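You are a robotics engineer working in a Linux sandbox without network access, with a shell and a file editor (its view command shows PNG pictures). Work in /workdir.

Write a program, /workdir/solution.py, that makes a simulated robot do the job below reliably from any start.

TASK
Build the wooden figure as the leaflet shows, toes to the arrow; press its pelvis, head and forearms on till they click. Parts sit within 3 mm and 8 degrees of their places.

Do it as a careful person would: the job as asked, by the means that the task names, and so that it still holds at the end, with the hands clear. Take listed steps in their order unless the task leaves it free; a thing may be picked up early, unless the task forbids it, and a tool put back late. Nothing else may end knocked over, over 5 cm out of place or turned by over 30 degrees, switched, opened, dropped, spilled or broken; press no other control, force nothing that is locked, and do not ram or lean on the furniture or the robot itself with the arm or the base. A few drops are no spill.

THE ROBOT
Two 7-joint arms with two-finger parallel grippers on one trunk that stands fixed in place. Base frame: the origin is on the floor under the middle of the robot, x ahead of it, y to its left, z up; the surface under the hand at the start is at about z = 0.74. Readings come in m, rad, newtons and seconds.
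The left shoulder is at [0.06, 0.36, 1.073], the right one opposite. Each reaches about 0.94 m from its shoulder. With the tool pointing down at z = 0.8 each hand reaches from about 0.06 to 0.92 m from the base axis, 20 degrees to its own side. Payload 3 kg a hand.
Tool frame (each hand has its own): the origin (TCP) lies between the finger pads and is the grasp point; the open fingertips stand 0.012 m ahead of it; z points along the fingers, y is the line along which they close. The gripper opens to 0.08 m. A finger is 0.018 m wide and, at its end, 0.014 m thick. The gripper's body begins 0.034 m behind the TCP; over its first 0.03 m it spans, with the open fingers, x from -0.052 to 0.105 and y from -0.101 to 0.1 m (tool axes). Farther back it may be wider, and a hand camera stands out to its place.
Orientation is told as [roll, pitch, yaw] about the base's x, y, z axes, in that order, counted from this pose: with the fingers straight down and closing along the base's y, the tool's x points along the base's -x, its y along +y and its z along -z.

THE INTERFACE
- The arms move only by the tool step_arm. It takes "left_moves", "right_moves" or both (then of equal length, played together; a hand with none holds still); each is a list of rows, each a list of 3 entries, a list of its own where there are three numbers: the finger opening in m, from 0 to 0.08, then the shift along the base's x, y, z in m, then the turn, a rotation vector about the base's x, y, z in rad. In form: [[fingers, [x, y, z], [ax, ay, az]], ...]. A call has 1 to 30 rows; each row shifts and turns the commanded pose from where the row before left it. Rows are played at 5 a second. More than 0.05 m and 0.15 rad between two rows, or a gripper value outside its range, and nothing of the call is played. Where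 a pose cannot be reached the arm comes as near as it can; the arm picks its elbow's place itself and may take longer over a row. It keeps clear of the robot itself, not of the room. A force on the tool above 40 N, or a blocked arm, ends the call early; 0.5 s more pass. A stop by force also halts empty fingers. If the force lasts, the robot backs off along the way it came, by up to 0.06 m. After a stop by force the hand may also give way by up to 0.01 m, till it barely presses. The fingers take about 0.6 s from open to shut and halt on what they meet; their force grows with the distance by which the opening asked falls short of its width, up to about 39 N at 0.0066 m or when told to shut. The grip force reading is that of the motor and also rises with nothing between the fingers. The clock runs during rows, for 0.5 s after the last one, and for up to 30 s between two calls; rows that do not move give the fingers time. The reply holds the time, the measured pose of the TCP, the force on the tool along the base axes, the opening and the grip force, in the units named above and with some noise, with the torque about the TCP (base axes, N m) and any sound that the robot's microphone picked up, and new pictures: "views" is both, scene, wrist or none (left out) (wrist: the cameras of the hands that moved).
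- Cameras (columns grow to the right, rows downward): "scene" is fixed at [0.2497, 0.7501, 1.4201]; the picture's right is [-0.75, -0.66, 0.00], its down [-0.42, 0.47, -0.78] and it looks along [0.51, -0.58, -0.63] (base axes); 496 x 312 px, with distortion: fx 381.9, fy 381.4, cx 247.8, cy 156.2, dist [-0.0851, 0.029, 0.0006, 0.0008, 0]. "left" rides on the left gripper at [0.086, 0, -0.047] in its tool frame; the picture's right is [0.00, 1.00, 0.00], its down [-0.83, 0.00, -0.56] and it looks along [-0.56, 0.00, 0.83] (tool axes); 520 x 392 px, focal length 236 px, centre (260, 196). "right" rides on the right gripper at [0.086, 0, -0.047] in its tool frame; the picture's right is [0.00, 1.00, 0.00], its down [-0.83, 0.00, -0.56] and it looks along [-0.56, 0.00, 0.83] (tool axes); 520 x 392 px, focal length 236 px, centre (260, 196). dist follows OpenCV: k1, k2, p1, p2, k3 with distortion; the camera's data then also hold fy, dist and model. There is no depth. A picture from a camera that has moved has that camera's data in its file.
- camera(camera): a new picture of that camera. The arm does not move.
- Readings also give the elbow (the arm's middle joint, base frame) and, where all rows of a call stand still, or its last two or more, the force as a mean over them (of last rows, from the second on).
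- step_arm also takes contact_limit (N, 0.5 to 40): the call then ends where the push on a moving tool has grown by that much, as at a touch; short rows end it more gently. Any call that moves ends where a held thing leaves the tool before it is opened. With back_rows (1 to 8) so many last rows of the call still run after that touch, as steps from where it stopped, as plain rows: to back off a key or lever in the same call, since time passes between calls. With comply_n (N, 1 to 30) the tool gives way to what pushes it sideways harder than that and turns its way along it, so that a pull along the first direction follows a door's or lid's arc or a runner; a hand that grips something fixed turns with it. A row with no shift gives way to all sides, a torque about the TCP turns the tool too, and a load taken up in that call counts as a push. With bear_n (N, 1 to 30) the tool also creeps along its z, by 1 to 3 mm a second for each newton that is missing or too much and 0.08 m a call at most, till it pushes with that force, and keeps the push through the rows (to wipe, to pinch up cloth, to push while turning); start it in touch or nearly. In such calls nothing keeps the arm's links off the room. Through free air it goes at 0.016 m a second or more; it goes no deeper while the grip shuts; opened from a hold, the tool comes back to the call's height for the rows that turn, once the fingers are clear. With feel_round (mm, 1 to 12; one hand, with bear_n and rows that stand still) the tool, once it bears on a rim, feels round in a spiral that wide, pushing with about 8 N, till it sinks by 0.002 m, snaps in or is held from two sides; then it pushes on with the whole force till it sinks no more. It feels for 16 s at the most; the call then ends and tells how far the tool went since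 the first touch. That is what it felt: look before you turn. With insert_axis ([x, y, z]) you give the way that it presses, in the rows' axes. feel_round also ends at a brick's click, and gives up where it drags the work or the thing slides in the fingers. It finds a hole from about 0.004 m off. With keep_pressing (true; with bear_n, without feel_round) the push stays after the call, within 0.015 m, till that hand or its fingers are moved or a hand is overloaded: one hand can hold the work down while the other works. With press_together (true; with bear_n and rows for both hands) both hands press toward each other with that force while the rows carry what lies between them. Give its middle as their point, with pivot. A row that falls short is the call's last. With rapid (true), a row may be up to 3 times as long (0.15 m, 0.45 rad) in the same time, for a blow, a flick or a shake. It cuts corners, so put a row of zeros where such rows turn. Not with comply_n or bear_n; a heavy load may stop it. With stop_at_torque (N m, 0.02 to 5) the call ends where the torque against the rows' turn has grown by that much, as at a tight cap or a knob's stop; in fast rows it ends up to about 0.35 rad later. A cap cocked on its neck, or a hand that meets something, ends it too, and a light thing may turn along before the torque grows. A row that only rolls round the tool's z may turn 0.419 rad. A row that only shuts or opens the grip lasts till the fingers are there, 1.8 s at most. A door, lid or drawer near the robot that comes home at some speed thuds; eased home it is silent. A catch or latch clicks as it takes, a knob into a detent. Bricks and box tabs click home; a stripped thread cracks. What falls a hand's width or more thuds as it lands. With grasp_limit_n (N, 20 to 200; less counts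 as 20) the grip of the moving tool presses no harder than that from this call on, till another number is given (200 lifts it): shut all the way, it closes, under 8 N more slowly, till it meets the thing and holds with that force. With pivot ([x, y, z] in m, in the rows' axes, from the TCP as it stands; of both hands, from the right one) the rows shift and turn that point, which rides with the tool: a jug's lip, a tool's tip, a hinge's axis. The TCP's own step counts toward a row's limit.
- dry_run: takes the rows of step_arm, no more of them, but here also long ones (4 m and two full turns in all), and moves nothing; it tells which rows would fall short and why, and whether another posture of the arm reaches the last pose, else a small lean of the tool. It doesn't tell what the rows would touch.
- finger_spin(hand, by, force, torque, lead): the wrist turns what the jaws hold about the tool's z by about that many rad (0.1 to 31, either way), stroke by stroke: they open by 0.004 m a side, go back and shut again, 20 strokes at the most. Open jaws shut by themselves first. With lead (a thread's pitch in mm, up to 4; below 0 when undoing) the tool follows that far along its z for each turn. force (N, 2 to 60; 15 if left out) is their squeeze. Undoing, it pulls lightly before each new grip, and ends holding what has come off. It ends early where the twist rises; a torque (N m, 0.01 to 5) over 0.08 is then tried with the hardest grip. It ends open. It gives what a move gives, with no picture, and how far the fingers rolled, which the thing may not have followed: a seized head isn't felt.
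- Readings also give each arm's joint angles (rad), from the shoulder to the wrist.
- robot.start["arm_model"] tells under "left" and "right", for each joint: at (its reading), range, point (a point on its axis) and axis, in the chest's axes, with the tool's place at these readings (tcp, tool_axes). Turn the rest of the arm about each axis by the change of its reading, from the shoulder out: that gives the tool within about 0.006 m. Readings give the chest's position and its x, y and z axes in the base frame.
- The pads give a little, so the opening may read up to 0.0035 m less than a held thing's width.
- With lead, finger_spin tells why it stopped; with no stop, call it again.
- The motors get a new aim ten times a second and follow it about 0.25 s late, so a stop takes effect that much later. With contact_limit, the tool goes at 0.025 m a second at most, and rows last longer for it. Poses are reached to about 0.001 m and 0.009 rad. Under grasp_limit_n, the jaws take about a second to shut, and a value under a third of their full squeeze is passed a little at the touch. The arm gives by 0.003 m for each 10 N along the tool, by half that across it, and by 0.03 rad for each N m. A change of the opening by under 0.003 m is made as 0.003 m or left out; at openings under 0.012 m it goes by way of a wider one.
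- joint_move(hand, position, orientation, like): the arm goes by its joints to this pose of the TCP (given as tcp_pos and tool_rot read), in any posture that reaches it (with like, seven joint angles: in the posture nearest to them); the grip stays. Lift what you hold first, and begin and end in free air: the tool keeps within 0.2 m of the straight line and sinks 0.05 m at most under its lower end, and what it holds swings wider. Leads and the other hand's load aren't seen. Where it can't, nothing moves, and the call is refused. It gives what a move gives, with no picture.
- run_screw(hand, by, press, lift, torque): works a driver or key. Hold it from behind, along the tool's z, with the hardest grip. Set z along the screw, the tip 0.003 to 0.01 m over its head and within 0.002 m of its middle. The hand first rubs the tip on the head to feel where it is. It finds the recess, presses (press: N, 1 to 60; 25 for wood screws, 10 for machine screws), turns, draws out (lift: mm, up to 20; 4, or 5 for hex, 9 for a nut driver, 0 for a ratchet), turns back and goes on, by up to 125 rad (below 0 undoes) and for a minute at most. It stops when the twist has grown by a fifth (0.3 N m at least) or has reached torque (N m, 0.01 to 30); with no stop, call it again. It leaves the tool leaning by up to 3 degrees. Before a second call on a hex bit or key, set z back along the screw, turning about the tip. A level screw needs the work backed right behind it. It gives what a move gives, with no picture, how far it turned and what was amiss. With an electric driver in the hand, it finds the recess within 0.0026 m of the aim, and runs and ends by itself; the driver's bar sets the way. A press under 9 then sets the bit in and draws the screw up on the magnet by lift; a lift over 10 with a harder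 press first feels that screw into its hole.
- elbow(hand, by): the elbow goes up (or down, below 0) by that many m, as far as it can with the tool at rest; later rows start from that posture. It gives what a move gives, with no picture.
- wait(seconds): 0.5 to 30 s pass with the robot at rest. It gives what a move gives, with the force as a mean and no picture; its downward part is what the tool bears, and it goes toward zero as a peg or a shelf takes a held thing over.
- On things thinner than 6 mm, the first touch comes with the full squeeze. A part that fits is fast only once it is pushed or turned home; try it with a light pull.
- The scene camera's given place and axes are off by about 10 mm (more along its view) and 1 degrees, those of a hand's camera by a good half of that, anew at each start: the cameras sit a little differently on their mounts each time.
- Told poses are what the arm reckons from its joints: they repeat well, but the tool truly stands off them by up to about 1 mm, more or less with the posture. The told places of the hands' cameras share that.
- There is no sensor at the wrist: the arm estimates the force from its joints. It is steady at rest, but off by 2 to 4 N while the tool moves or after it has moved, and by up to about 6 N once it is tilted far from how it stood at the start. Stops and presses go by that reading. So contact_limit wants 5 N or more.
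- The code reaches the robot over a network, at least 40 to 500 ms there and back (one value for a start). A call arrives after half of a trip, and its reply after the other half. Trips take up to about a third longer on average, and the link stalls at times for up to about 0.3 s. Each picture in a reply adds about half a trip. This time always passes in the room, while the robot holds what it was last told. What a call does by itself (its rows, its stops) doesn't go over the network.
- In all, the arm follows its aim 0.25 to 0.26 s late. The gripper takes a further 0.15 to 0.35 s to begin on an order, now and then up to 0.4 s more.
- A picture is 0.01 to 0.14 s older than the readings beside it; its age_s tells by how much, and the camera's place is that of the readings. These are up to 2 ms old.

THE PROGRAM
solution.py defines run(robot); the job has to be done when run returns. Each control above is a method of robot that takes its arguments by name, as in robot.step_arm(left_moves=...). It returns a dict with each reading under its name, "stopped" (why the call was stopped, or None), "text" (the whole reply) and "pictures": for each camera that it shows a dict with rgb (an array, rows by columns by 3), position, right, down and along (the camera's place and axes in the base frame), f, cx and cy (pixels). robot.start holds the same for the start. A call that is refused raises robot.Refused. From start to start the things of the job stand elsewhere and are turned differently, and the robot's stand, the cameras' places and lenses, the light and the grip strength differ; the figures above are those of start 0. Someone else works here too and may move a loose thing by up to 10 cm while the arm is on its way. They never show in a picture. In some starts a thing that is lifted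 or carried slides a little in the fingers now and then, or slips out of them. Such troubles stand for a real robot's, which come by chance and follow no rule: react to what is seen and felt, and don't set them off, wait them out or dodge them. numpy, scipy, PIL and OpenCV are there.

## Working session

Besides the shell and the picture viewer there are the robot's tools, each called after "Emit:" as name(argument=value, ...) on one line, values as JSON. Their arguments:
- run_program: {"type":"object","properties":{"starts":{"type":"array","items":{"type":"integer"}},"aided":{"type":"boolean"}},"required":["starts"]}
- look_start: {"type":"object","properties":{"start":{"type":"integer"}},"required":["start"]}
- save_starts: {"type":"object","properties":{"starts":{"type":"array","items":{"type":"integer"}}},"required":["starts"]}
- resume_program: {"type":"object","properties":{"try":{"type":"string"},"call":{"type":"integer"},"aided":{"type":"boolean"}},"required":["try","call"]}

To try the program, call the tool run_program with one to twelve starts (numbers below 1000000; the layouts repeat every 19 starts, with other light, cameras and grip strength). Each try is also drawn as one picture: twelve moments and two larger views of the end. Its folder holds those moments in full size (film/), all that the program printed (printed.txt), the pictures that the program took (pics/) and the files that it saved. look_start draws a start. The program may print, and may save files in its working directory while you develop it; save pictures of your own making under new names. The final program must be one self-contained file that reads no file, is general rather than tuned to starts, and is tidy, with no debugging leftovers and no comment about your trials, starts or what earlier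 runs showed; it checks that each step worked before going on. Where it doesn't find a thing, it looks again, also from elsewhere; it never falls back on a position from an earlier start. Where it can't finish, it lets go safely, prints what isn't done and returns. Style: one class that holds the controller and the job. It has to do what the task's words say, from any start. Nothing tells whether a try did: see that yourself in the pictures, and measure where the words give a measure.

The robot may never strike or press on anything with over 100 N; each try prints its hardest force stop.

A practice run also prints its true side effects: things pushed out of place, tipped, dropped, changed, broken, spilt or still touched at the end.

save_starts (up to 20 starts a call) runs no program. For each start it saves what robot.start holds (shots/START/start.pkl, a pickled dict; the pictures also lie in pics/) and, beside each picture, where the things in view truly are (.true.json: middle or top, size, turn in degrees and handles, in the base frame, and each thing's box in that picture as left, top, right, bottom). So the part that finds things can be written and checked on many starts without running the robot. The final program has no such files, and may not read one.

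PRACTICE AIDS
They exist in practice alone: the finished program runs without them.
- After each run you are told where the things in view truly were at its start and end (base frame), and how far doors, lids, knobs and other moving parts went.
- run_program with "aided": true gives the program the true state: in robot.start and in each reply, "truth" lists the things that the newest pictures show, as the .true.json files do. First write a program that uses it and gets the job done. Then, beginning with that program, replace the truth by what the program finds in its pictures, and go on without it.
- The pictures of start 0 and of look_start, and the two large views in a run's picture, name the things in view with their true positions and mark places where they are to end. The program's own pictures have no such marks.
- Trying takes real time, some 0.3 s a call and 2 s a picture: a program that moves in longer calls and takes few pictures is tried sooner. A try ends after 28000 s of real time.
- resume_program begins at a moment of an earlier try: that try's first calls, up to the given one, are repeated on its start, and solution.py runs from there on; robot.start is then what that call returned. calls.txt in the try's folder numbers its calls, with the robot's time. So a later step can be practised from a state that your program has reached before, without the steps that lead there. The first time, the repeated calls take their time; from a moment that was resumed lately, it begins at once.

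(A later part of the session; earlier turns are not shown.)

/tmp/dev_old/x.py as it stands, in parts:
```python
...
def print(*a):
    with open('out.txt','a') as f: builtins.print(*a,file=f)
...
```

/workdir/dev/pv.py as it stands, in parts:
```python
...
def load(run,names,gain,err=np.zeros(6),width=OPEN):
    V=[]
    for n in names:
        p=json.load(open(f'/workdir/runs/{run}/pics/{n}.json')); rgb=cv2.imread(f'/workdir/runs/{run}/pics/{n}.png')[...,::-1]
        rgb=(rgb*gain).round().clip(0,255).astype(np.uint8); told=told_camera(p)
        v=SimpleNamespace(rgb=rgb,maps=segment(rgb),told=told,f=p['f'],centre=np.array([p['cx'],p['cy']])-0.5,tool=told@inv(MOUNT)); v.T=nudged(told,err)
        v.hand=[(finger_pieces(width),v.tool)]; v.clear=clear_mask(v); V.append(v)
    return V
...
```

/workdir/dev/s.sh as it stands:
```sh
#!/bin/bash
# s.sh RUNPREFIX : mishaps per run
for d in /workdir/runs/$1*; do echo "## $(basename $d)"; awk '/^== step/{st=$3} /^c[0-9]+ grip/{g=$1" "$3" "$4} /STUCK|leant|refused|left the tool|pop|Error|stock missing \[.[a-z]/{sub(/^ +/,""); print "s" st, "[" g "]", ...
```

```bash
cd /workdir/runs/043_start92; cut -c1-190 out.txt
```

```text
== step 4 put the right foot on c134 t299.9 real0
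c134 grip foot left at[717.6  32.6 740.2] tilt38 w18+8 cost2.3
   v1 see foot d[-0.  -1.1 -0. ] sh0.99/195 err[-0.1 -0.6 -0.3] tilt163/162 yaw-6/-6
   c143 step_arm lim=None row 6 : the held thing left the tool; the commanded pose is now the me [] l F[ 0.1 -0.9  0.3] p[717.7  36.4 798.1]
!! STUCK the hand was stopped on its way @ look
   c146 step_arm lim=20 None [] l F[ 0.3 -1.1  0.3] p[718.2  37.5 801.3]
v19 stock missing [] lying ['pelvis', 'neck', 'head', 'foot']
c179 grip foot left at[713.5  45.7 756.2] tilt15 w47+16 cost9.5
   v20 see foot d[-0.1 -0.3 -0.6] sh0.99/188 err[-0.5 -0.5 -0.1] tilt163/162 yaw-16/-16
   v21 grip foot d[ 0.3  0.1 -0.7] a[-0.3 -0.6  0.2] sh0.84/94 err[ 0.6 -0.8 -0. ] tilt162/161 yaw-16/-16
   v22 grip foot d[ 0.1 -0.4 -0.5] a[ 0.1  0.4 -0.1] sh0.74/107 err[ 0.1 -0.5  0.5] tilt112/113 yaw-161/-162
   put foot at[597.6 297.  751.2] z-0.00 sh0.78/85
c198 grip foot right at[597.6 297.  751.2] tilt27 w45+16 cost3.5
   v26 see foot d[-0.1 -0.5 -1.3] sh0.82/173 err[0.1 0.  0.7] tilt90/90 yaw100/91
   v28 grip foot d[-0.1 -0.1  0.1] a[ 0.2 -1.1 -0. ] sh1.00/105 err[-0.2 -0.3 -0.2] tilt1/1 yaw-40/-42
   v29 carrier base d[-0.2  0.3  0. ] a[-0.   0.1 -0.3] sh0.67/264 err[-0.2 -0.6 -0.4] tilt0/0 yaw-90/-90
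   v30 carrier base d[ 0.3 -0.6 -0.1] a[-0.   0.   0.3] sh0.66/175 err[ 0.1 -1.2 -0.5] tilt0/0 yaw-90/-90
   v30 c214 over seat [ -0.1   0.  164.6] pin162 F[ 1.5  1.5 -0.8]
   v31 c216 over seat [ -0.9  -0.5 155.3] pin162 F[ 0.3  2.4 -0.7]
   v31 c216 over seat [ -0.9  -0.5 155.3] pin162 F[ 0.3  2.4 -0.7]
   c217 step_arm lim=9 row 23 :  changed by as much as was asked; the commanded pose now lies [] r F[ 0.8  1.6 -6.7] p[621.5 -29.7 864.5]
   c218 step_arm lim=None None ['heard: thud'] r F[ 0.4  1.6 -2.2] p[621.2 -29.4 865.3]
   v32 sits foot True d[-0.6  1.   0.5] sh0.80/75 w0.96 err[-0.5 -0.2  0. ] tilt0/0 yaw-44/-41
== step 5 turn the right foot to the arrow c219 t481.1 real96
   v34 carrier base d[ 0.  -0.1  0. ] a[-0.  -0.3  0.4] sh0.94/747 err[-0.3 -0.3 -0.5] tilt0/0 yaw-90/-90
   v34 foot angle 45.0 sh0.72/129 err[-0.7 -0.1  0. ] tilt0/0 yaw-45/-41
   nudge 45.0 -> 1.1
   v36 carrier base d[0.1 0.2 0. ] a[-0.   0.   0.2] sh0.92/776 err[-0.2 -0.1 -0.4] tilt0/0 yaw-89/-90
   v36 foot angle -0.6 sh0.77/133 err[-0.3 -1.1  0. ] tilt0/0 yaw-90/-91
== step 6 put the left shin on c238 t523.5 real111
c238 grip shin left at[845.  260.4 747.8] tilt0 w20+16 cost-0.1
   v38 see shin d[-0.2 -0.3 -0. ] sh0.99/178 err[-0.3 -1.  -0.2] tilt0/0 yaw-90/28
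   v41 carrier base d[-0.4 -0.6 -0.9] a[-0.1  0.2 -0.6] sh0.94/482 err[-0.3 -0.6 -1.3] tilt0/0 yaw-90/-90
   v42 carrier base d[0.2 0.  0.1] a[-0.   0.  -0.1] sh0.99/79 err[-0.1 -0.5 -1.2] tilt0/0 yaw-90/-90
   v42 c253 over seat [  0.3  -0.2 150.1] pin147 F[ 1.7 -1.1  0.3]
   v43 c255 over seat [  0.3   0.1 139.9] pin147 F[ 0.5 -1.4 -0.9]
   v43 c255 over seat [  0.3   0.1 139.9] pin147 F[ 0.5 -1.4 -0.9]
   v44 sits shin True d[-0.   0.6  0.5] sh1.00/36 w0.89 err[-0.  -0.5 -1.2] tilt0/0 yaw-90/32
```

```bash
cd /workdir/dev; rm -f resume.txt last.txt
```

```text
(no output)
```

Emit:
run_program(starts=[98,99,100,101,102,103,104,105], aided=true)

```text
start 98: the program ran to its end; ended at 1189 s after 485 calls; force stops 0; side effects: none; picture: runs/044_start98/film.png
truly, at the start (base frame, m): figure base middle [0.535, 0.093, 0.832], turned 96.0 degrees; figure foot middle [0.385, 0.021, 0.747], turned 13.0 degrees; figure shin middle [0.602, 0.299, 0.777], turned -13.0 degrees; knee ball middle [0.366, 0.199, 0.747], turned -178.0 degrees; figure thigh middle [0.389, 0.094, 0.769], turned -68.0 degrees; figure foot middle [0.552, 0.523, 0.747], turned 137.0 degrees; figure shin middle [0.41, 0.17, 0.769], turned 70.0 degrees; knee ball middle [0.547, 0.218, 0.747], turned -18.0 degrees; figure thigh middle [0.448, 0.26, 0.769], turned 89.0 degrees; waist ball middle [0.336, -0.177, 0.748], turned -86.0 degrees; figure chest middle [0.748, -0.175, 0.77], turned -74.0 degrees; figure neck middle [0.67, -0.069, 0.746], turned 109.0 degrees; upper arm middle [0.306, 0.104, 0.77], turned 124.0 degrees; upper arm middle [0.39, -0.04, 0.77], turned 105.0 degrees; figure pelvis middle [0.571, -0.038, 0.75], turned -106.0 degrees; figure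 head middle [0.653, -0.377, 0.753], turned -104.0 degrees
truly, at the end (base frame, m): figure base middle [0.598, 0.001, 0.832], turned -90.0 degrees; figure foot middle [0.585, -0.013, 0.769], turned -88.0 degrees; figure shin middle [0.598, 0.015, 0.806], turned -56.0 degrees; knee ball middle [0.597, -0.013, 0.842], turned -144.0 degrees; figure thigh middle [0.597, -0.013, 0.878], turned -52.0 degrees; figure foot middle [0.585, 0.015, 0.769], turned -90.0 degrees; figure shin middle [0.597, -0.013, 0.806], turned 113.0 degrees; knee ball middle [0.598, 0.015, 0.842], turned 7.0 degrees; figure thigh middle [0.598, 0.015, 0.878], turned 147.0 degrees; waist ball middle [0.598, 0.001, 0.948], turned -97.0 degrees; figure chest middle [0.598, 0.001, 0.986], turned -88.0 degrees; figure neck middle [0.598, 0.001, 1.014], turned 75.0 degrees; upper arm middle [0.6, -0.058, 1.022], turned 40.0 degrees; upper arm middle [0.595, 0.06, 1.022], turned -151.0 degrees; figure pelvis middle [0.598, 0.001, 0.971], turned 90.0 degrees; figure head middle [0.598, 0.001, 1.041], turned 133.0 degrees
The figure is built.
done 485 192 1189.0

start 99: the program ran to its end; ended at 1102 s after 501 calls; force stops 0; side effects: none; picture: runs/044_start99/film.png
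truly, at the start (base frame, m): figure base middle [0.733, -0.073, 0.832], turned -157.0 degrees; figure foot middle [0.641, 0.233, 0.747], turned 23.0 degrees; figure shin middle [0.636, 0.339, 0.769], turned -13.0 degrees; knee ball middle [0.647, 0.134, 0.747], turned -93.0 degrees; figure thigh middle [0.583, 0.173, 0.769], turned -46.0 degrees; figure foot middle [0.576, 0.346, 0.747], turned -115.0 degrees; figure shin middle [0.614, 0.002, 0.769], turned 44.0 degrees; knee ball middle [0.543, -0.036, 0.747], turned -171.0 degrees; figure thigh middle [0.597, 0.048, 0.769], turned 88.0 degrees; waist ball middle [0.715, 0.065, 0.748], turned 159.0 degrees; figure chest middle [0.922, -0.382, 0.77], turned 3.0 degrees; figure neck middle [0.544, -0.38, 0.746], turned -78.0 degrees; upper arm middle [0.731, -0.482, 0.77], turned 78.0 degrees; upper arm middle [0.887, -0.302, 0.77], turned 82.0 degrees; figure pelvis middle [0.883, 0.016, 0.75], turned 152.0 degrees; figure head middle [0.85, -0.335, 0.754], turned 140.0 degrees
truly, at the end (base frame, m): figure base middle [0.632, 0.001, 0.832], turned -89.0 degrees; figure foot middle [0.62, 0.016, 0.769], turned -91.0 degrees; figure shin middle [0.632, 0.015, 0.806], turned -68.0 degrees; knee ball middle [0.632, 0.015, 0.842], turned -79.0 degrees; figure thigh middle [0.632, -0.012, 0.878], turned -169.0 degrees; figure foot middle [0.62, -0.012, 0.769], turned -93.0 degrees; figure shin middle [0.633, -0.013, 0.806], turned -19.0 degrees; knee ball middle [0.632, -0.012, 0.842], turned -142.0 degrees; figure thigh middle [0.632, 0.015, 0.878], turned 109.0 degrees; waist ball middle [0.632, 0.001, 0.948], turned 138.0 degrees; figure chest middle [0.632, 0.001, 0.986], turned 91.0 degrees; figure neck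 middle [0.632, 0.001, 1.014], turned 0.0 degrees; upper arm middle [0.633, -0.058, 1.022], turned 31.0 degrees; upper arm middle [0.632, 0.061, 1.022], turned 42.0 degrees; figure pelvis middle [0.632, 0.001, 0.971], turned 90.0 degrees; figure head middle [0.633, 0.001, 1.041], turned 41.0 degrees
The figure is built.
done 501 196 1101.7

start 100: the program ran to its end; ended at 1241 s after 525 calls; force stops 0; side effects: none; picture: runs/044_start100/film.png
truly, at the start (base frame, m): figure base middle [0.707, -0.04, 0.832], turned -74.0 degrees; figure foot middle [0.569, -0.111, 0.747], turned -177.0 degrees; figure shin middle [0.852, -0.026, 0.769], turned 178.0 degrees; knee ball middle [0.644, 0.079, 0.747], turned 31.0 degrees; figure thigh middle [0.551, 0.073, 0.769], turned 132.0 degrees; figure foot middle [0.622, 0.168, 0.747], turned -160.0 degrees; figure shin middle [0.564, 0.124, 0.769], turned -179.0 degrees; figure thigh middle [0.744, 0.214, 0.777], turned 103.0 degrees; waist ball middle [0.709, -0.422, 0.756], turned -53.0 degrees; figure chest middle [0.912, -0.133, 0.77], turned 141.0 degrees; figure neck middle [0.819, -0.219, 0.754], turned -47.0 degrees; upper arm middle [0.789, -0.151, 0.77], turned 157.0 degrees; upper arm middle [0.864, -0.226, 0.77], turned -58.0 degrees; figure pelvis middle [0.783, -0.211, 0.757], turned 163.0 degrees; figure head middle [0.554, -0.219, 0.753], turned 54.0 degrees; figure forearm middle [0.64, -0.34, 0.783], turned -90.0 degrees
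truly, at the end (base frame, m): figure base middle [0.604, -0.01, 0.832], turned -90.0 degrees; figure foot middle [0.591, 0.004, 0.769], turned -92.0 degrees; figure shin middle [0.604, -0.024, 0.806], turned -130.0 degrees; knee ball middle [0.604, -0.024, 0.842], turned 29.0 degrees; figure thigh middle [0.604, 0.004, 0.878], turned 166.0 degrees; figure foot middle [0.592, -0.024, 0.769], turned -90.0 degrees; figure shin middle [0.604, 0.004, 0.806], turned -158.0 degrees; knee ball middle [0.604, 0.004, 0.842], turned -132.0 degrees; figure thigh middle [0.604, -0.024, 0.878], turned 93.0 degrees; waist ball middle [0.605, -0.01, 0.948], turned 35.0 degrees; figure chest middle [0.604, -0.01, 0.986], turned 89.0 degrees; figure neck middle [0.604, -0.01, 1.014], turned -129.0 degrees; upper arm middle [0.605, 0.05, 1.022], turned -164.0 degrees; upper arm middle [0.603, -0.069, 1.022], turned -168.0 degrees; figure pelvis middle [0.604, -0.01, 0.971], turned 89.0 degrees; figure head middle [0.604, -0.01, 1.041], turned 149.0 degrees
The figure is built.
done 525 204 1240.5

start 101: the program ran to its end; ended at 1339 s after 568 calls; force stops 0; side effects: none; picture: runs/044_start101/film.png
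truly, at the start (base frame, m): figure base middle [0.72, 0.048, 0.832], turned -166.0 degrees; figure foot middle [0.53, 0.48, 0.747], turned 34.0 degrees; figure shin middle [0.607, 0.25, 0.769], turned 40.0 degrees; knee ball middle [0.774, 0.235, 0.755], turned 39.0 degrees; figure thigh middle [0.671, 0.164, 0.769], turned 31.0 degrees; figure foot middle [0.615, 0.375, 0.747], turned -84.0 degrees; figure shin middle [0.666, 0.238, 0.769], turned 71.0 degrees; knee ball middle [0.847, 0.058, 0.747], turned -143.0 degrees; figure thigh middle [0.828, 0.263, 0.777], turned 118.0 degrees; waist ball middle [0.694, -0.213, 0.756], turned 57.0 degrees; figure chest middle [0.749, -0.414, 0.77], turned -142.0 degrees; figure neck middle [0.856, -0.213, 0.746], turned 144.0 degrees; upper arm middle [0.547, -0.188, 0.77], turned -44.0 degrees; upper arm middle [0.598, -0.034, 0.77], turned 83.0 degrees; figure pelvis middle [0.601, -0.437, 0.75], turned -42.0 degrees; figure head middle [0.846, -0.032, 0.753], turned -148.0 degrees
truly, at the end (base frame, m): figure base middle [0.603, 0.0, 0.832], turned -86.0 degrees; figure foot middle [0.591, -0.015, 0.769], turned -82.0 degrees; figure shin middle [0.602, 0.014, 0.806], turned 49.0 degrees; knee ball middle [0.602, 0.014, 0.842], turned -64.0 degrees; figure thigh middle [0.604, -0.014, 0.878], turned 27.0 degrees; figure foot middle [0.589, 0.013, 0.769], turned -86.0 degrees; figure shin middle [0.604, -0.014, 0.806], turned 64.0 degrees; knee ball middle [0.604, -0.014, 0.842], turned -3.0 degrees; figure thigh middle [0.602, 0.014, 0.878], turned 118.0 degrees; waist ball middle [0.602, 0.0, 0.948], turned 113.0 degrees; figure chest middle [0.603, 0.0, 0.986], turned -86.0 degrees; figure neck middle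 [0.603, 0.0, 1.014], turned -156.0 degrees; upper arm middle [0.606, -0.059, 1.022], turned 0.0 degrees; figure pelvis middle [0.603, 0.0, 0.971], turned 95.0 degrees; figure head middle [0.603, 0.0, 1.041], turned 180.0 degrees; figure forearm middle [0.61, -0.104, 1.056], turned -86.0 degrees
The figure is built.
done 568 223 1339.3

start 102: the program ran to its end; ended at 1374 s after 618 calls; force stops 0; side effects: none; picture: runs/044_start102/film.png
truly, at the start (base frame, m): figure base middle [0.73, 0.02, 0.832], turned -90.0 degrees; figure foot middle [0.605, 0.202, 0.747], turned 94.0 degrees; figure shin middle [0.882, -0.013, 0.769], turned -130.0 degrees; knee ball middle [0.837, 0.127, 0.747], turned -27.0 degrees; figure thigh middle [0.568, 0.442, 0.769], turned 132.0 degrees; figure foot middle [0.605, 0.105, 0.747], turned -145.0 degrees; figure shin middle [0.574, -0.117, 0.769], turned 61.0 degrees; knee ball middle [0.57, 0.16, 0.747], turned 163.0 degrees; figure thigh middle [0.66, 0.149, 0.769], turned 171.0 degrees; waist ball middle [0.692, -0.112, 0.748], turned 177.0 degrees; figure chest middle [0.546, -0.361, 0.77], turned 98.0 degrees; figure neck middle [0.872, -0.094, 0.746], turned -129.0 degrees; upper arm middle [0.542, -0.232, 0.77], turned 150.0 degrees; upper arm middle [0.538, -0.062, 0.77], turned 47.0 degrees; figure pelvis middle [0.62, -0.015, 0.75], turned -1.0 degrees; figure head middle [0.685, -0.173, 0.761], turned -12.0 degrees
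truly, at the end (base frame, m): figure base middle [0.624, -0.021, 0.832], turned -89.0 degrees; figure foot middle [0.611, -0.008, 0.769], turned -89.0 degrees; figure shin middle [0.624, -0.035, 0.806], turned -63.0 degrees; knee ball middle [0.624, -0.035, 0.842], turned 11.0 degrees; figure thigh middle [0.623, -0.007, 0.878], turned 104.0 degrees; figure foot middle [0.612, -0.035, 0.769], turned -88.0 degrees; figure shin middle [0.624, -0.007, 0.806], turned 90.0 degrees; knee ball middle [0.623, -0.007, 0.842], turned 60.0 degrees; figure thigh middle [0.624, -0.035, 0.878], turned 173.0 degrees; waist ball middle [0.624, -0.021, 0.948], turned -170.0 degrees; figure chest middle [0.624, -0.021, 0.986], turned 92.0 degrees; figure neck middle [0.624, -0.021, 1.014], turned -170.0 degrees; upper arm middle [0.622, 0.038, 1.022], turned 42.0 degrees; upper arm middle [0.626, -0.081, 1.022], turned -33.0 degrees; figure pelvis middle [0.624, -0.021, 0.971], turned 92.0 degrees; figure head middle [0.624, -0.021, 1.041], turned 133.0 degrees
The figure is built.
done 618 244 1374.2

start 103: the program ran to its end; ended at 1330 s after 552 calls; force stops 0; side effects: none; picture: runs/044_start103/film.png
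truly, at the start (base frame, m): figure base middle [0.849, -0.052, 0.832], turned 81.0 degrees; figure foot middle [0.83, 0.377, 0.747], turned -76.0 degrees; figure shin middle [0.786, 0.168, 0.777], turned -18.0 degrees; knee ball middle [0.603, 0.353, 0.747], turned -105.0 degrees; figure thigh middle [0.551, 0.314, 0.769], turned 165.0 degrees; figure foot middle [0.552, 0.204, 0.747], turned 172.0 degrees; figure shin middle [0.632, 0.012, 0.769], turned -112.0 degrees; knee ball middle [0.598, 0.151, 0.747], turned -73.0 degrees; figure thigh middle [0.629, 0.087, 0.769], turned -135.0 degrees; waist ball middle [0.707, -0.095, 0.748], turned -87.0 degrees; figure chest middle [0.733, -0.389, 0.778], turned -108.0 degrees; figure neck middle [0.523, -0.236, 0.746], turned 86.0 degrees; upper arm middle [0.753, -0.152, 0.748], turned -3.0 degrees; upper arm middle [0.58, -0.372, 0.77], turned 23.0 degrees; figure pelvis middle [0.613, -0.135, 0.752], turned -163.0 degrees; figure head middle [0.549, -0.091, 0.753], turned 41.0 degrees
truly, at the end (base frame, m): figure base middle [0.685, 0.001, 0.832], turned -90.0 degrees; figure foot middle [0.672, -0.013, 0.769], turned -89.0 degrees; figure shin middle [0.685, 0.014, 0.806], turned -51.0 degrees; knee ball middle [0.685, 0.014, 0.842], turned -130.0 degrees; figure thigh middle [0.685, 0.015, 0.878], turned 151.0 degrees; figure foot middle [0.673, 0.015, 0.769], turned -90.0 degrees; figure shin middle [0.685, -0.014, 0.806], turned -149.0 degrees; knee ball middle [0.685, -0.013, 0.842], turned -110.0 degrees; figure thigh middle [0.685, -0.013, 0.878], turned -133.0 degrees; waist ball middle [0.684, 0.001, 0.948], turned -54.0 degrees; figure chest middle [0.685, 0.001, 0.986], turned -89.0 degrees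; figure neck middle [0.685, 0.0, 1.014], turned 48.0 degrees; upper arm middle [0.686, -0.059, 1.022], turned -98.0 degrees; upper arm middle [0.684, 0.06, 1.022], turned 3.0 degrees; figure pelvis middle [0.685, 0.001, 0.971], turned 90.0 degrees; figure head middle [0.685, 0.001, 1.041], turned 108.0 degrees
The figure is built.
done 552 216 1329.7

start 104: the program ran to its end; ended at 1349 s after 516 calls; force stops 0; side effects: none; picture: runs/044_start104/film.png
truly, at the start (base frame, m): figure base middle [0.867, 0.023, 0.832], turned 179.0 degrees; figure foot middle [0.756, 0.115, 0.747], turned 122.0 degrees; figure shin middle [0.778, 0.205, 0.769], turned 14.0 degrees; knee ball middle [0.618, 0.293, 0.747], turned -162.0 degrees; figure thigh middle [0.563, 0.376, 0.769], turned -1.0 degrees; figure foot middle [0.713, 0.186, 0.747], turned -7.0 degrees; figure shin middle [0.746, 0.344, 0.777], turned -133.0 degrees; knee ball middle [0.575, 0.33, 0.747], turned -42.0 degrees; figure thigh middle [0.674, 0.518, 0.769], turned 131.0 degrees; waist ball middle [0.675, 0.085, 0.748], turned 35.0 degrees; figure chest middle [0.888, -0.163, 0.77], turned 175.0 degrees; figure neck middle [0.608, 0.034, 0.746], turned 70.0 degrees; upper arm middle [0.535, -0.23, 0.77], turned 167.0 degrees; upper arm middle [0.636, -0.389, 0.77], turned 124.0 degrees; figure pelvis middle [0.727, -0.011, 0.75], turned 25.0 degrees; figure head middle [0.76, -0.271, 0.761], turned -66.0 degrees
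truly, at the end (base frame, m): figure base middle [0.587, -0.002, 0.832], turned -91.0 degrees; figure foot middle [0.574, 0.012, 0.769], turned -87.0 degrees; figure shin middle [0.587, -0.015, 0.806], turned -57.0 degrees; knee ball middle [0.587, -0.016, 0.842], turned 145.0 degrees; figure thigh middle [0.587, -0.015, 0.878], turned -62.0 degrees; figure foot middle [0.574, -0.015, 0.769], turned -91.0 degrees; figure shin middle [0.587, 0.012, 0.806], turned -141.0 degrees; knee ball middle [0.587, 0.012, 0.842], turned -33.0 degrees; figure thigh middle [0.587, 0.012, 0.878], turned 107.0 degrees; waist ball middle [0.587, -0.002, 0.948], turned 46.0 degrees; figure chest middle [0.587, -0.002, 0.986], turned -91.0 degrees; figure neck middle [0.587, -0.002, 1.014], turned 62.0 degrees; upper arm middle [0.588, 0.058, 1.022], turned 98.0 degrees; upper arm middle [0.586, -0.061, 1.022], turned 38.0 degrees; figure pelvis middle [0.587, -0.002, 0.971], turned 89.0 degrees; figure head middle [0.586, -0.002, 1.041], turned 115.0 degrees
The figure is built.
done 516 208 1348.8

start 105: the program ran to its end; ended at 2008 s after 841 calls; force stops 0; side effects: fig head on the floor; picture: runs/044_start105/film.png
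truly, at the start (base frame, m): figure base middle [0.753, -0.004, 0.832], turned -93.0 degrees; figure foot middle [0.593, -0.063, 0.747], turned 28.0 degrees; figure shin middle [0.662, 0.122, 0.769], turned 47.0 degrees; knee ball middle [0.808, 0.138, 0.747], turned -176.0 degrees; figure thigh middle [0.671, 0.376, 0.777], turned -173.0 degrees; figure foot middle [0.767, 0.147, 0.747], turned -179.0 degrees; figure shin middle [0.556, 0.348, 0.769], turned 6.0 degrees; knee ball middle [0.795, 0.478, 0.747], turned 71.0 degrees; figure thigh middle [0.702, 0.173, 0.769], turned -120.0 degrees; waist ball middle [0.79, -0.321, 0.756], turned -114.0 degrees; figure chest middle [0.914, -0.126, 0.77], turned 35.0 degrees; figure neck middle [0.577, -0.207, 0.746], turned 40.0 degrees; upper arm middle [0.596, 0.151, 0.77], turned -134.0 degrees; upper arm middle [0.525, -0.128, 0.77], turned 7.0 degrees; figure pelvis middle [0.651, -0.17, 0.754], turned -147.0 degrees; figure head middle [0.727, -0.232, 0.761], turned -159.0 degrees
truly, at the end (base frame, m): figure base middle [0.605, 0.0, 0.832], turned -93.0 degrees; figure foot middle [0.593, 0.014, 0.769], turned -93.0 degrees; figure shin middle [0.604, -0.014, 0.806], turned 34.0 degrees; knee ball middle [0.604, -0.014, 0.842], turned -175.0 degrees; figure thigh middle [0.605, 0.014, 0.878], turned 150.0 degrees; figure foot middle [0.591, -0.013, 0.769], turned -91.0 degrees; figure shin middle [0.605, 0.014, 0.806], turned 22.0 degrees; knee ball middle [0.605, 0.014, 0.842], turned 15.0 degrees; figure thigh middle [0.604, -0.014, 0.878], turned 155.0 degrees; waist ball middle [0.605, 0.0, 0.948], turned -53.0 degrees; figure chest middle [0.605, 0.0, 0.986], turned 87.0 degrees; upper arm middle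 [0.596, 0.151, 0.77], turned -134.0 degrees; upper arm middle [0.525, -0.128, 0.77], turned 7.0 degrees; figure pelvis middle [0.605, 0.0, 0.971], turned 89.0 degrees; figure head middle [0.407, -0.127, 0.013], turned 148.0 degrees; figure forearm middle [0.67, -0.398, 0.746], turned -26.0 degrees
Not done: turn the left foot to the arrow (not begun).
Not done: turn the right foot to the arrow (not begun).
Not done: press the clicking parts home (not begun).
Not done: put the neck on (no neck c
done 841 359 2008.3
```

```bash
cd /workdir/dev; ./s.sh 044 190 30
```

```text
## 044_start100
1 s18 [c377 neck right] the neck lies otherwise than it seemed @ grip
## 044_start101
1 s4 [c136 foot left] the foot lies otherwise than it seemed @ grip
1 s8 [c213 knee left] the fingers didn't close on the knee @ grip
1 s8 [c222 knee left] the knee is not where it was @ lose
## 044_start102
1 s1 [c34 base right] the base is not where it was @ lose
1 s14 [c324 pelvis left] c332 step_arm lim=None row 7 : the held thing left the tool; the commanded pose is now the me [] l F[ 2.3 1.3 -3. ] p[536.8 314.9 798.9]
1 s14 [c324 pelvis left] the hand was stopped on its way @ look
1 s18 [c432 neck right] the fingers met something on their way to the neck @ grip
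1 s19 [c463 head right] the head lies otherwise than it seemed @ grip
## 044_start103
1 s4 [c90 thigh left] no foot can be taken @ fetch
## 044_start104
3 s5 [c104 foot left] the right foot can't be reached @ nudge
3 s13 [c245 thigh left] the right foot can't be reached @ nudge
## 044_start105
1 s1 [c50 base right] c59 joint_move lim=None stopped : the held thing left the tool; the commanded pose is now the [] r F[0.3 2. 0.4] p[675.9 9.2 941.5]
1 s1 [c50 base right] the arm was stopped on its way @ follow
1 s16 [c335 waist right] the waist doesn't go on its pin @ thread
2 s16 [c335 waist right] something is in the way under the waist @ put_down
1 s16 [c335 waist right] v191 stock missing ['neck', 'head'] lying ['waist', 'forearm', 'forearm']
1 s16 [c458 waist right] the base is not where it was @ lose
2 s16 [c458 waist right] something is in the way under the waist @ put_down
1 s16 [c458 waist right] v217 stock missing ['neck', 'head'] lying ['waist', 'forearm', 'forearm']
1 s18 [c540 chest right] no neck can be taken @ fetch
1 s18 [c540 chest right] v251 stock missing ['neck', 'head'] lying ['forearm', 'forearm']
1 s18 [c540 chest right] no neck can be taken @ fetch
1 s18 [c540 chest right] v269 stock missing ['neck', 'head'] lying ['forearm', 'forearm']
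1 s18 [c540 chest right] no neck can be taken @ fetch
3 s18 [c540 chest right] a pose is out of reach @ travel
1 s18 [c540 chest right] v286 stock missing ['neck', 'head'] lying ['forearm', 'forearm']
1 s18 [c540 chest right] no neck can be taken @ fetch
1 s18 [c540 chest right] v304 stock missing ['neck', 'head'] lying ['forearm', 'forearm']
1 s18 [c540 chest right] no neck can be taken @ fetch
1 s18 [c540 chest right] a pose is out of reach @ travel
1 s18 [c540 chest right] v322 stock missing ['neck', 'head'] lying ['forearm', 'forearm']
1 s18 [c540 chest right] no neck can be taken @ fetch
2 s18 [c540 chest right] a pose is out of reach @ travel
1 s18 [c540 chest right] v340 stock missing ['neck', 'head'] lying ['forearm', 'forearm']
1 s18 [c540 chest right] no neck can be taken @ fetch
5 s18 [c540 chest right] a pose is out of reach @ travel
1 s18 [c540 chest right] v357 stock missing ['neck', 'head'] lying ['forearm', 'forearm']
1 s18 [c540 chest right] no neck can be taken @ fetch
## 044_start98
## 044_start99
```

View /workdir/runs/044_start105/film.png

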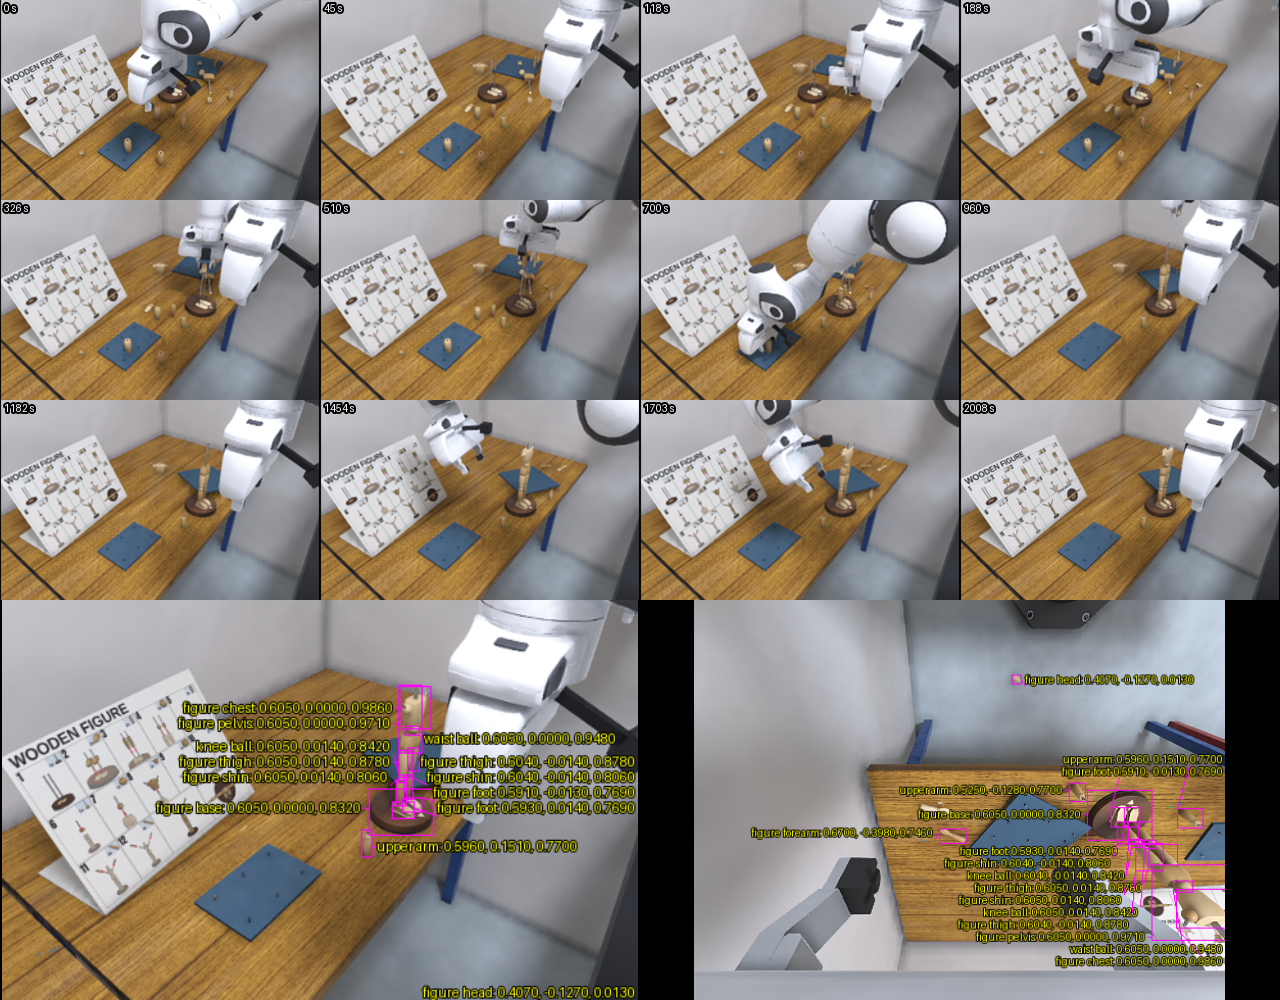

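```bash
cd /workdir/runs/044_start105; awk '/^== step 16/,/^== step 17/' out.txt | cut -c1-200 | head -60
```

```text
== step 16 put the waist on c335 t872.9 real662
c335 grip waist right at[ 788.9 -321.9  749.4] tilt0 w26+16 cost1.0
   v134 see waist d[ 0.3 -0.1 -1. ] sh1.00/142 err[-0.7 -1.   0.7] tilt0/0 yaw-31/-114
   v135 grip waist d[-0.1  2.2 -1.8] a[ 0.1  0.4 -0. ] sh0.93/83 err[ 0.2 -1.   0.4] tilt0/7 yaw-31/-110
   c344 joint_move lim=None None ['heard: thud, thud, thud'] r F[0.1 0.2 0.5] p[ 607.7  -37.3 1131.9]
   c345 step_arm lim=None None ['heard: thud'] r F[-0.4  0.   1.1] p[ 607.6  -37.9 1131.1]
   v136 grip waist d[-0.3 -2.3 -3.8] a[-47.4   3.9  -4.4] sh0.53/79 err[ 1.1 -0.8  0.2] tilt47/47 yaw-16/-120
   v137 weak pelvis sh0.47/134
   v137 weak pelvis sh0.45/133
   v137 carrier pelvis d[ 1.9 -1.4  0.1] a[-0.  -0.  -0.6] sh0.45/133 err[ 0.8 -0.5  0.9] tilt0/0 yaw89/89
   v138 carrier pelvis d[-1.2 -0.1 -0.6] a[-0.4 -0.  -1.8] sh0.36/66 err[-0.4 -0.2  0.3] tilt0/0 yaw87/89
   c348 step_arm lim=9 row 4 :  changed by as much as was asked; the commanded pose now lies  [] r F[ 0.7 -0.7  0.7] p[ 606.7   -1.1 1053.7]
   v138 c348 over seat [ -1.   -1.8 106.6] pin95 F[ 0.7 -0.7  0.7]
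   c349 step_arm lim=9 row 21 :  changed by as much as was asked; the commanded pose now lies [] r F[ 0.6 -2.   0.5] p[ 606.9   -5.2 1042.5]
   v139 c350 over seat [-4.6 -2.2 95.3] pin95 F[ 0.7 -1.8 -0.2]
   v142 carrier pelvis d[-0. -0.  0.] a[0.1 0.  0.1] sh0.36/67 err[-0.3 -1.4  0.3] tilt0/0 yaw87/89
   c355 step_arm lim=9 row 4 :  changed by as much as was asked; the commanded pose now lies  [] r F[ 1.2 -1.9  0.8] p[ 606.3   -1.4 1053.7]
   v142 c355 over seat [ -1.4  -1.3 106.7] pin95 F[ 1.2 -1.9  0.8]
   c356 step_arm lim=9 row 21 :  changed by as much as was asked; the commanded pose now lies [] r F[-1.3 -2.3 -0.8] p[ 607.    -3.7 1042.3]
   v143 c357 over seat [-3.1 -2.2 95.2] pin95 F[-1.5 -2.  -2.1]
   v146 carrier pelvis d[-0.   0.5  0. ] a[-0.2 -0.1 -0.6] sh0.35/66 err[-0.5 -0.7  0.4] tilt1/0 yaw87/89
   c362 step_arm lim=9 row 3 :  changed by as much as was asked; the commanded pose now lies  [] r F[-0.1 -1.2 -0.3] p[ 605.5   -0.3 1054.1]
   v146 c362 over seat [ -1.   -0.9 107. ] pin95 F[-0.1 -1.2 -0.3]
   c363 step_arm lim=9 row 9 :  changed by as much as was asked; the commanded pose now lies  [] r F[-0.9 -1.   0. ] p[ 605.    -0.6 1053.8]
   v147 c364 over seat [ -1.4  -0.5 106.8] pin95 F[-1.1 -1.1 -0.4]
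   v150 carrier pelvis d[-0.2  0.  -0.1] a[-0.   0.1 -0. ] sh0.30/66 err[-0.7 -0.7  0.2] tilt1/0 yaw87/89
   c369 step_arm lim=9 row 3 :  changed by as much as was asked; the commanded pose now lies  [] r F[-0.2 -1.3 -1.5] p[ 605.1   -1.2 1053.4]
   v150 c369 over seat [ -2.1  -0.5 106.5] pin95 F[-0.2 -1.3 -1.5]
   c370 step_arm lim=9 row 13 :  changed by as much as was asked; the commanded pose now lies [] r F[-0.6 -2.2  0.1] p[ 605.6   -3.3 1048.5]
   v151 c371 over seat [ -4.2  -1.1 101.7] pin95 F[-0.2 -2.3 -0.4]
   v154 carrier pelvis d[-0.   0.1  0.3] a[ 0.1 -0.2 -0.1] sh0.48/65 err[-0.9 -0.7  0.5] tilt0/0 yaw87/89
   c376 step_arm lim=9 row 4 :  changed by as much as was asked; the commanded pose now lies  [] r F[-0.3 -1.7  2. ] p[ 603.9   -0.4 1053.9]
   v154 c376 over seat [ -1.4   0.4 106.9] pin95 F[-0.3 -1.7  2. ]
   c377 step_arm lim=9 row 14 :  changed by as much as was asked; the commanded pose now lies [] r F[-0.7 -2.6  2.4] p[ 605.4   -4.1 1048.8]
   v155 c378 over seat [ -4.6  -1.3 101.5] pin95 F[-0.5 -3.1  2.9]
   v158 carrier pelvis d[0.2 0.5 0. ] a[0.  0.1 0. ] sh0.36/66 err[-0.6 -0.3  0.5] tilt0/0 yaw87/89
   c383 step_arm lim=9 row 3 :  changed by as much as was asked; the commanded pose now lies  [] r F[-1.1 -1.7  0.7] p[ 604.9   -0.3 1054. ]
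   v158 c383 over seat [ -1.2  -0.2 106.6] pin95 F[-1.1 -1.7  0.7]
   c384 step_arm lim=9 row 7 :  changed by as much as was asked; the commanded pose now lies  [] r F[-1.  -1.3  0.4] p[ 604.9   -0.6 1053.7]
   v159 c385 over seat [ -1.6  -0.2 106.5] pin95 F[-0.8 -1.4  0.1]
   v162 carrier pelvis d[-0.1 -0.2 -0.5] a[-0.1 -0.   0.3] sh0.37/65 err[-0.7 -0.3  0. ] tilt1/0 yaw87/89
   c390 step_arm lim=9 row 3 :  changed by as much as was asked; the commanded pose now lies  [] r F[ 0.7 -1.1  0.3] p[ 604.3   -0.4 1054. ]
   v162 c390 over seat [ -1.6   0.2 107.2] pin95 F[ 0.7 -1.1  0.3]
   c391 step_arm lim=9 row 7 :  changed by as much as was asked; the commanded pose now lies  [] r F[ 1.1 -1.4  0.4] p[ 604.5   -0.3 1053.9]
   v163 c392 over seat [ -1.5   0.  107.3] pin95 F[ 0.9 -1.3  0.7]
   v166 carrier pelvis d[0.2 0.2 0.3] a[-0.  -0.1  0.3] sh0.38/64 err[-0.6 -0.2  0.3] tilt1/0 yaw87/89
   c397 step_arm lim=9 row 3 :  changed by as much as was asked; the commanded pose now lies  [] r F[ 0.1 -3.   1.7] p[ 606.2    0.5 1054.2]
   v166 c397 over seat [ -0.9  -1.6 107.3] pin95 F[ 0.1 -3.   1.7]
   c398 step_arm lim=9 row 7 :  changed by as much as was asked; the commanded pose now lies  [] r F[ 0.  -1.5  1.2] p[ 605.9   -0.1 1053.8]
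   v167 c399 over seat [ -1.5  -1.3 107. ] pin95 F[ 0.1 -1.   0.8]
!! STUCK the waist doesn't go on its pin @ thread
   c404 step_arm lim=20 None [] r F[ 0.2  0.9 -1. ] p[ 604.9    2.3 1067.2]
   c408 step_arm lim=8 row 8 :  changed by as much as was asked; the commanded pose now lies  [] r F[0.  1.8 2. ] p[ 549.  -255.3  770.8]
!! STUCK something is in the way under the waist @ put_down
   c410 step_arm lim=20 None [] r F[ 0.5 -0.2 -0.2] p[ 549.3 -254.7  788.3]
   c414 step_arm lim=8 row 6 :  changed by as much as was asked; the commanded pose now lies  [] r F[0.  0.6 0.4] p[ 623.9 -180.4  775.7]
!! STUCK something is in the way under the waist @ put_down
   c416 step_arm lim=20 None [] r F[-0.2  0.8  0.1] p[ 623.8 -180.3  788.3]
   put waist at[ 549.6 -395.1  749.1] z0.59 sh0.94/66
v191 stock missing ['neck', 'head'] lying ['waist', 'forearm', 'forearm']
```

```bash
cd /workdir/dev; cat vm.py; cat jt.py; python3 jt.py 044_start105 337 345 | cut -c1-220
```

```text
"""usage: vm.py 'RUN:idx[:radius]' ... : crops + net maps from several runs"""
from vw import *
ims=[]; C={}
for a in sys.argv[1:]:
    r,i,*k=a.split(':'); V=C.setdefault(r,None) or views(r); C[r]=V; v=V[int(i)]; r=int(k[0]) if k else 130
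    c=project(v,apply(v.tool,[0,0,0.012]))[0] if r<196 else np.array([260,196])
    if len(k)>1: c=np.array([int(k[1]),int(k[2])])
    x0,y0=np.clip(c-r,0,np.maximum([520-2*r,392-2*r],0)).astype(int); sc=400/(2*r)
    im=np.ascontiguousarray(overlay(v,allbodies(v),sc,(x0,y0,x0+2*r,y0+2*r))); cv2.putText(im,a[-12:],(3,15),0,0.5,(0,0,255),1); ims.append(im)
    if not os.environ.get('NOMAP'): ims.append(cv2.resize(mapimg(segment(v.balanced))[y0:y0+2*r,x0:x0+2*r],None,fx=sc,fy=sc))
sheet(ims,4,'/workdir/v/a.png')
"""jt.py RUN from to : readings of logged calls"""
import pickle,sys,glob,re
f=open(sorted(glob.glob(f'/workdir/runs/{sys.argv[1]}*'))[0]+'/joints.pkl','rb')
while True:
    try: r=pickle.load(f)
    except EOFError: break
    if int(sys.argv[2])<=r['n']<=int(sys.argv[3]):
        a=r['args']; h=a.get('hand') or ('left' if 'left_moves' in a else 'right')
        L=dict(l.split(': ',1) for l in r['text'].splitlines() if ': ' in l)
        ex=[l[:90] for l in r['text'].splitlines() if not l.startswith(('left_','right_','time','chest'))]
        print(r['n'],r['control'][:5],h[0],f"t{r['time']:.1f}",L[h+'_tcp_pos'],'F',L[h+'_contact_force'],'w',L[h+'_grip_width'],'g',L[h+'_grasp_force'],ex)
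337 joint r t881.3 [0.7907, -0.3622, 0.8211] F [-1.7, 0.1, 0.8] w 0.0598 g 0.1 []
338 step_ r t882.8 [0.7907, -0.3619, 0.8208] F [-1.6, 0.1, 0.8] w 0.0797 g 0.1 ["right joints allow a turn about the tool's z of: [5.76, -0.698]"]
339 step_ r t885.3 [0.7872, -0.2823, 0.8217] F [0.8, -0.2, -0.5] w 0.0797 g 0.1 ["right joints allow a turn about the tool's z of: [5.585, -0.873]"]
340 step_ r t888.6 [0.7896, -0.3215, 0.8011] F [0.5, 0.2, 0.4] w 0.0418 g 0.1 ["right joints allow a turn about the tool's z of: [5.585, -0.698]"]
341 step_ r t891.3 [0.7894, -0.323, 0.7615] F [0.7, 1.2, -0.9] w 0.0419 g 0.5 ["right joints allow a turn about the tool's z of: [5.585, -0.698]"]
342 step_ r t897.2 [0.7894, -0.3221, 0.7612] F [0.4, -0.1, -1.6] w 0.0263 g 27.0 ["right joints allow a turn about the tool's z of: [5.585, -0.698]"]
343 step_ r t899.5 [0.7893, -0.3228, 0.8051] F [-0.1, -0.3, -3.0] w 0.0265 g 26.8 ["right joints allow a turn about the tool's z of: [5.585, -0.698]"]
344 joint r t902.2 [0.6077, -0.0373, 1.1319] F [0.1, 0.2, 0.5] w 0.0221 g 26.9 ['heard: thud, thud, thud']
345 step_ r t903.2 [0.6076, -0.0379, 1.1311] F [-0.4, 0.0, 1.1] w 0.0221 g 26.6 ["right joints allow a turn about the tool's z of: [4.887, -0.873]", 'heard: thud']
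```

```bash
cd /workdir/dev; export OPENBLAS_NUM_THREADS=1; NOMAP=1 python3 vm.py 044_start105:133:0.08 044_start105:134:0.08 044_start105:135:0.15 044_start105:136:0.1; ls -la ../v/*.png | tail -3
```

```text
-rw-r--r-- 1 agent agent 1790527 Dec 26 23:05 ../v/left.png
-rw-r--r-- 1 agent agent 1756105 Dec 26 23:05 ../v/right.png
-rw-r--r-- 1 agent agent 1728918 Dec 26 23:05 ../v/scene.pngTraceback (most recent call last):
  File "/workdir/dev/vm.py", line 5, in <module>
    r,i,*k=a.split(':'); V=C.setdefault(r,None) or views(r); C[r]=V; v=V[int(i)]; r=int(k[0]) if k else 130
                                                                                    ~~~^^^^^^
ValueError: invalid literal for int() with base 10: '0.08'
```

```bash
cd /workdir/dev; export OPENBLAS_NUM_THREADS=1; NOMAP=1 python3 vm.py 044_start105:133:100 044_start105:134:100 044_start105:135:100 044_start105:135:196 && echo ok
```

```text
ok
```

View /workdir/v/a.png

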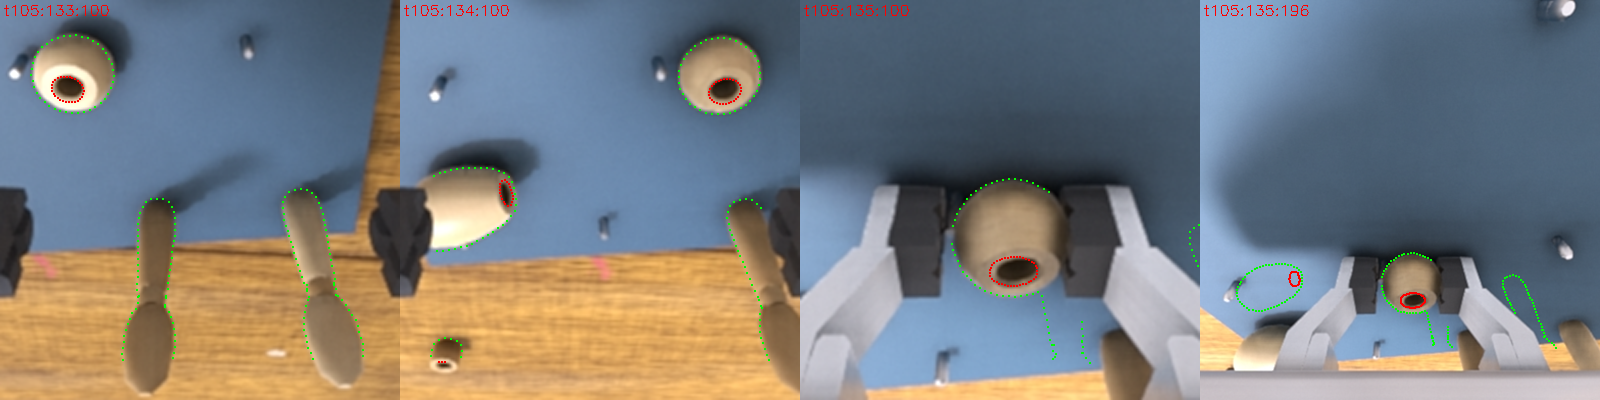

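```bash
cd /workdir/dev; export OPENBLAS_NUM_THREADS=1; grep -n "def gripper_boxes" -A14 *.py | grep -v "^[a-z0-9]*.py-[0-9]*-$" | head -40; grep -n "def gripper_room" -A22 motion.py; grep -n "def find_pegs" -A32 find.py; python3 - <<'E'
import pickle,numpy as np
from job import *
s=pickle.load(open('/workdir/runs/044_start105/state16.pkl','rb'))
f=s['fixtures']; f=f[(f[:,2]<0.76)&(f[:,2]>0.754)&(f[:,1]<-0.1)]
print(np.unique(np.round(f[::4,:2]*1000),axis=0))
E
```

```text
shapes.py:123:def gripper_boxes(opening):
shapes.py-124-    """Boxes (low and high corner, tool frame) around the gripper; the first four are the fingers."""
shapes.py-125-    w = opening * 500
shapes.py-126-    fingers = [[(-9, w, -10), (9, w + 15, 12)], [(-11, w + 2, -34), (11, w + 27, -10)]]
shapes.py-127-    fingers += [[(a[0], -b[1], a[2]), (b[0], -a[1], b[2])] for a, b in fingers]
shapes.py-128-    body = [[(-21, -102, -100), (21, 102, -34)], [(-53, -17, -100), (0, 17, -44)], [(0, -9, -105), (90, 9, -55)],
shapes.py-129-            [(64, -16, -70), (107, 16, -33)], [(-48, -48, -200), (48, 48, -95)], [(-25, -102, -145), (25, 102, -95)]]
shapes.py-130-    return np.array(fingers + body) / 1000
shapes.py-133-def box_distance(boxes, points):
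shapes.py-134-    """Distance of each point from the nearest of the boxes."""
shapes.py-135-    points = points.astype(np.float32)[..., None, :]
shapes.py-136-    gap = np.maximum(np.maximum(boxes[:, 0].astype(np.float32) - points, points - boxes[:, 1].astype(np.float32)), 0)
shapes.py-137-    return np.sqrt(np.einsum("...i,...i", gap, gap).min(-1))
152:    def gripper_room(self, tools, opening, points):
153-        """How far the gripper stays from the points, the table and the walls at each tool pose, up to 3 cm."""
154-        tools, boxes = np.array(tools), gripper_boxes(opening)
155-        corners = np.vstack([block(*box.T) for box in boxes])
156-        low, high = corners.min(0) - 0.03, corners.max(0) + 0.03
157-        middle = tools[:, :3, 3] - 0.08 * tools[:, :3, 2]
158-        points = points[((points > middle.min(0) - 0.19) & (points < middle.max(0) + 0.19)).all(1)]
159-        room = []
160-        for T in tools:
161-            local = (points - T[:3, 3]) @ T[:3, :3]
162-            local = local[((local > low) & (local < high)).all(1)]
163-            room.append(box_distance(boxes, local).min(initial=0.03))
164-        placed = corners @ tools[:, :3, :3].transpose(0, 2, 1) + tools[:, None, :3, 3]
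165-        return np.minimum(room, np.minimum(placed[..., 2] - self.level(placed) + 0.002, self.wall_distance(placed) - 0.005).min(1))
166-
167-    def arm_room(self, hand, q, tree):
168-        """How far the arm behind the gripper stays from obstacles, walls and the other arm in each posture."""
169-        centres, radii, _ = arm_balls(self.arms[hand], q)
170-        second = other(hand)
171-        aside = self.joints(second) if self.held[second] else self.parking[second]
172-        apart = np.linalg.norm(centres[:, :, None] - arm_balls(self.arms[second], aside[None])[0], axis=-1) - radii[:, None] - radii
173-        centres, radii = centres[:, :-5], radii[:-5]
174-        near = np.minimum(tree.query(centres, distance_upper_bound=0.12)[0], self.wall_distance(centres))
59:def find_pegs(views, boards):
60-    """Places on the boards where something small stands out in all views."""
61-    marks, pegs = [], []
62-    for view in views:
63-        light = (45 * np.log(cv2.GaussianBlur(view.rgb[..., 2].astype(np.float32), (0, 0), 0.6) + 10)).astype(np.uint8)
64-        marks.append(cv2.multiply(cv2.absdiff(light, cv2.medianBlur(light, 11)), 20))
65-    for T, half in boards:
66-        grid = apply(T, level_grid(*[np.arange(0.01 - h, h - 0.01, 0.001) for h in half], 0.002))
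67-        mark = cv2.GaussianBlur(share_seen(views, marks, grid, 0.45)[0], (0, 0), 1)
68-        pegs += list(grid[(mark > 0.33) & (mark == ndimage.maximum_filter(mark, 21))])
69-    return pegs
70-
71-
72-def nearest_views(views, point, count):
73-    """The views that show a point best, from ways that differ."""
74-    seen = []
75-    for view in views:
76-        pixels, depth = project(view, point + 0.015 * np.vstack([X, -X, Y, -Y]))
77-        if depth.min() > 0.03 and in_picture(view, pixels).all() and sample(view.clear, pixels[None]).all():
78-            seen.append(view)
79-    lines = np.array([view.T[:3, 3] - point for view in seen]).reshape(-1, 3)
80-    cost, chosen = np.linalg.norm(lines, axis=1), []
81-    for _ in range(min(count, len(seen))):
82-        chosen.append(seen[cost.argmin()])
83-        best = cost.argmin()
84-        cost = cost * (1 + 0.5 * np.exp(-(np.linalg.norm(unit(lines) - unit(lines[best]), axis=1) / 0.3) ** 2))
85-        cost[best] = np.inf
86-    return chosen
87-
88-
89-def judge(views, middle, radius, step, others):
90-    """A function that tells how much more of the views (in square mm each) a body near the middle would explain."""
91-    samples = []
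[[ 704. -292.]
 [ 714. -351.]
 [ 723. -410.]
 [ 734. -419.]
 [ 747. -252.]
 [ 776. -231.]
 [ 788. -323.]
 [ 788. -306.]
 [ 799. -378.]
 [ 855. -219.]
 [ 859. -247.]
 [ 876. -351.]]
```

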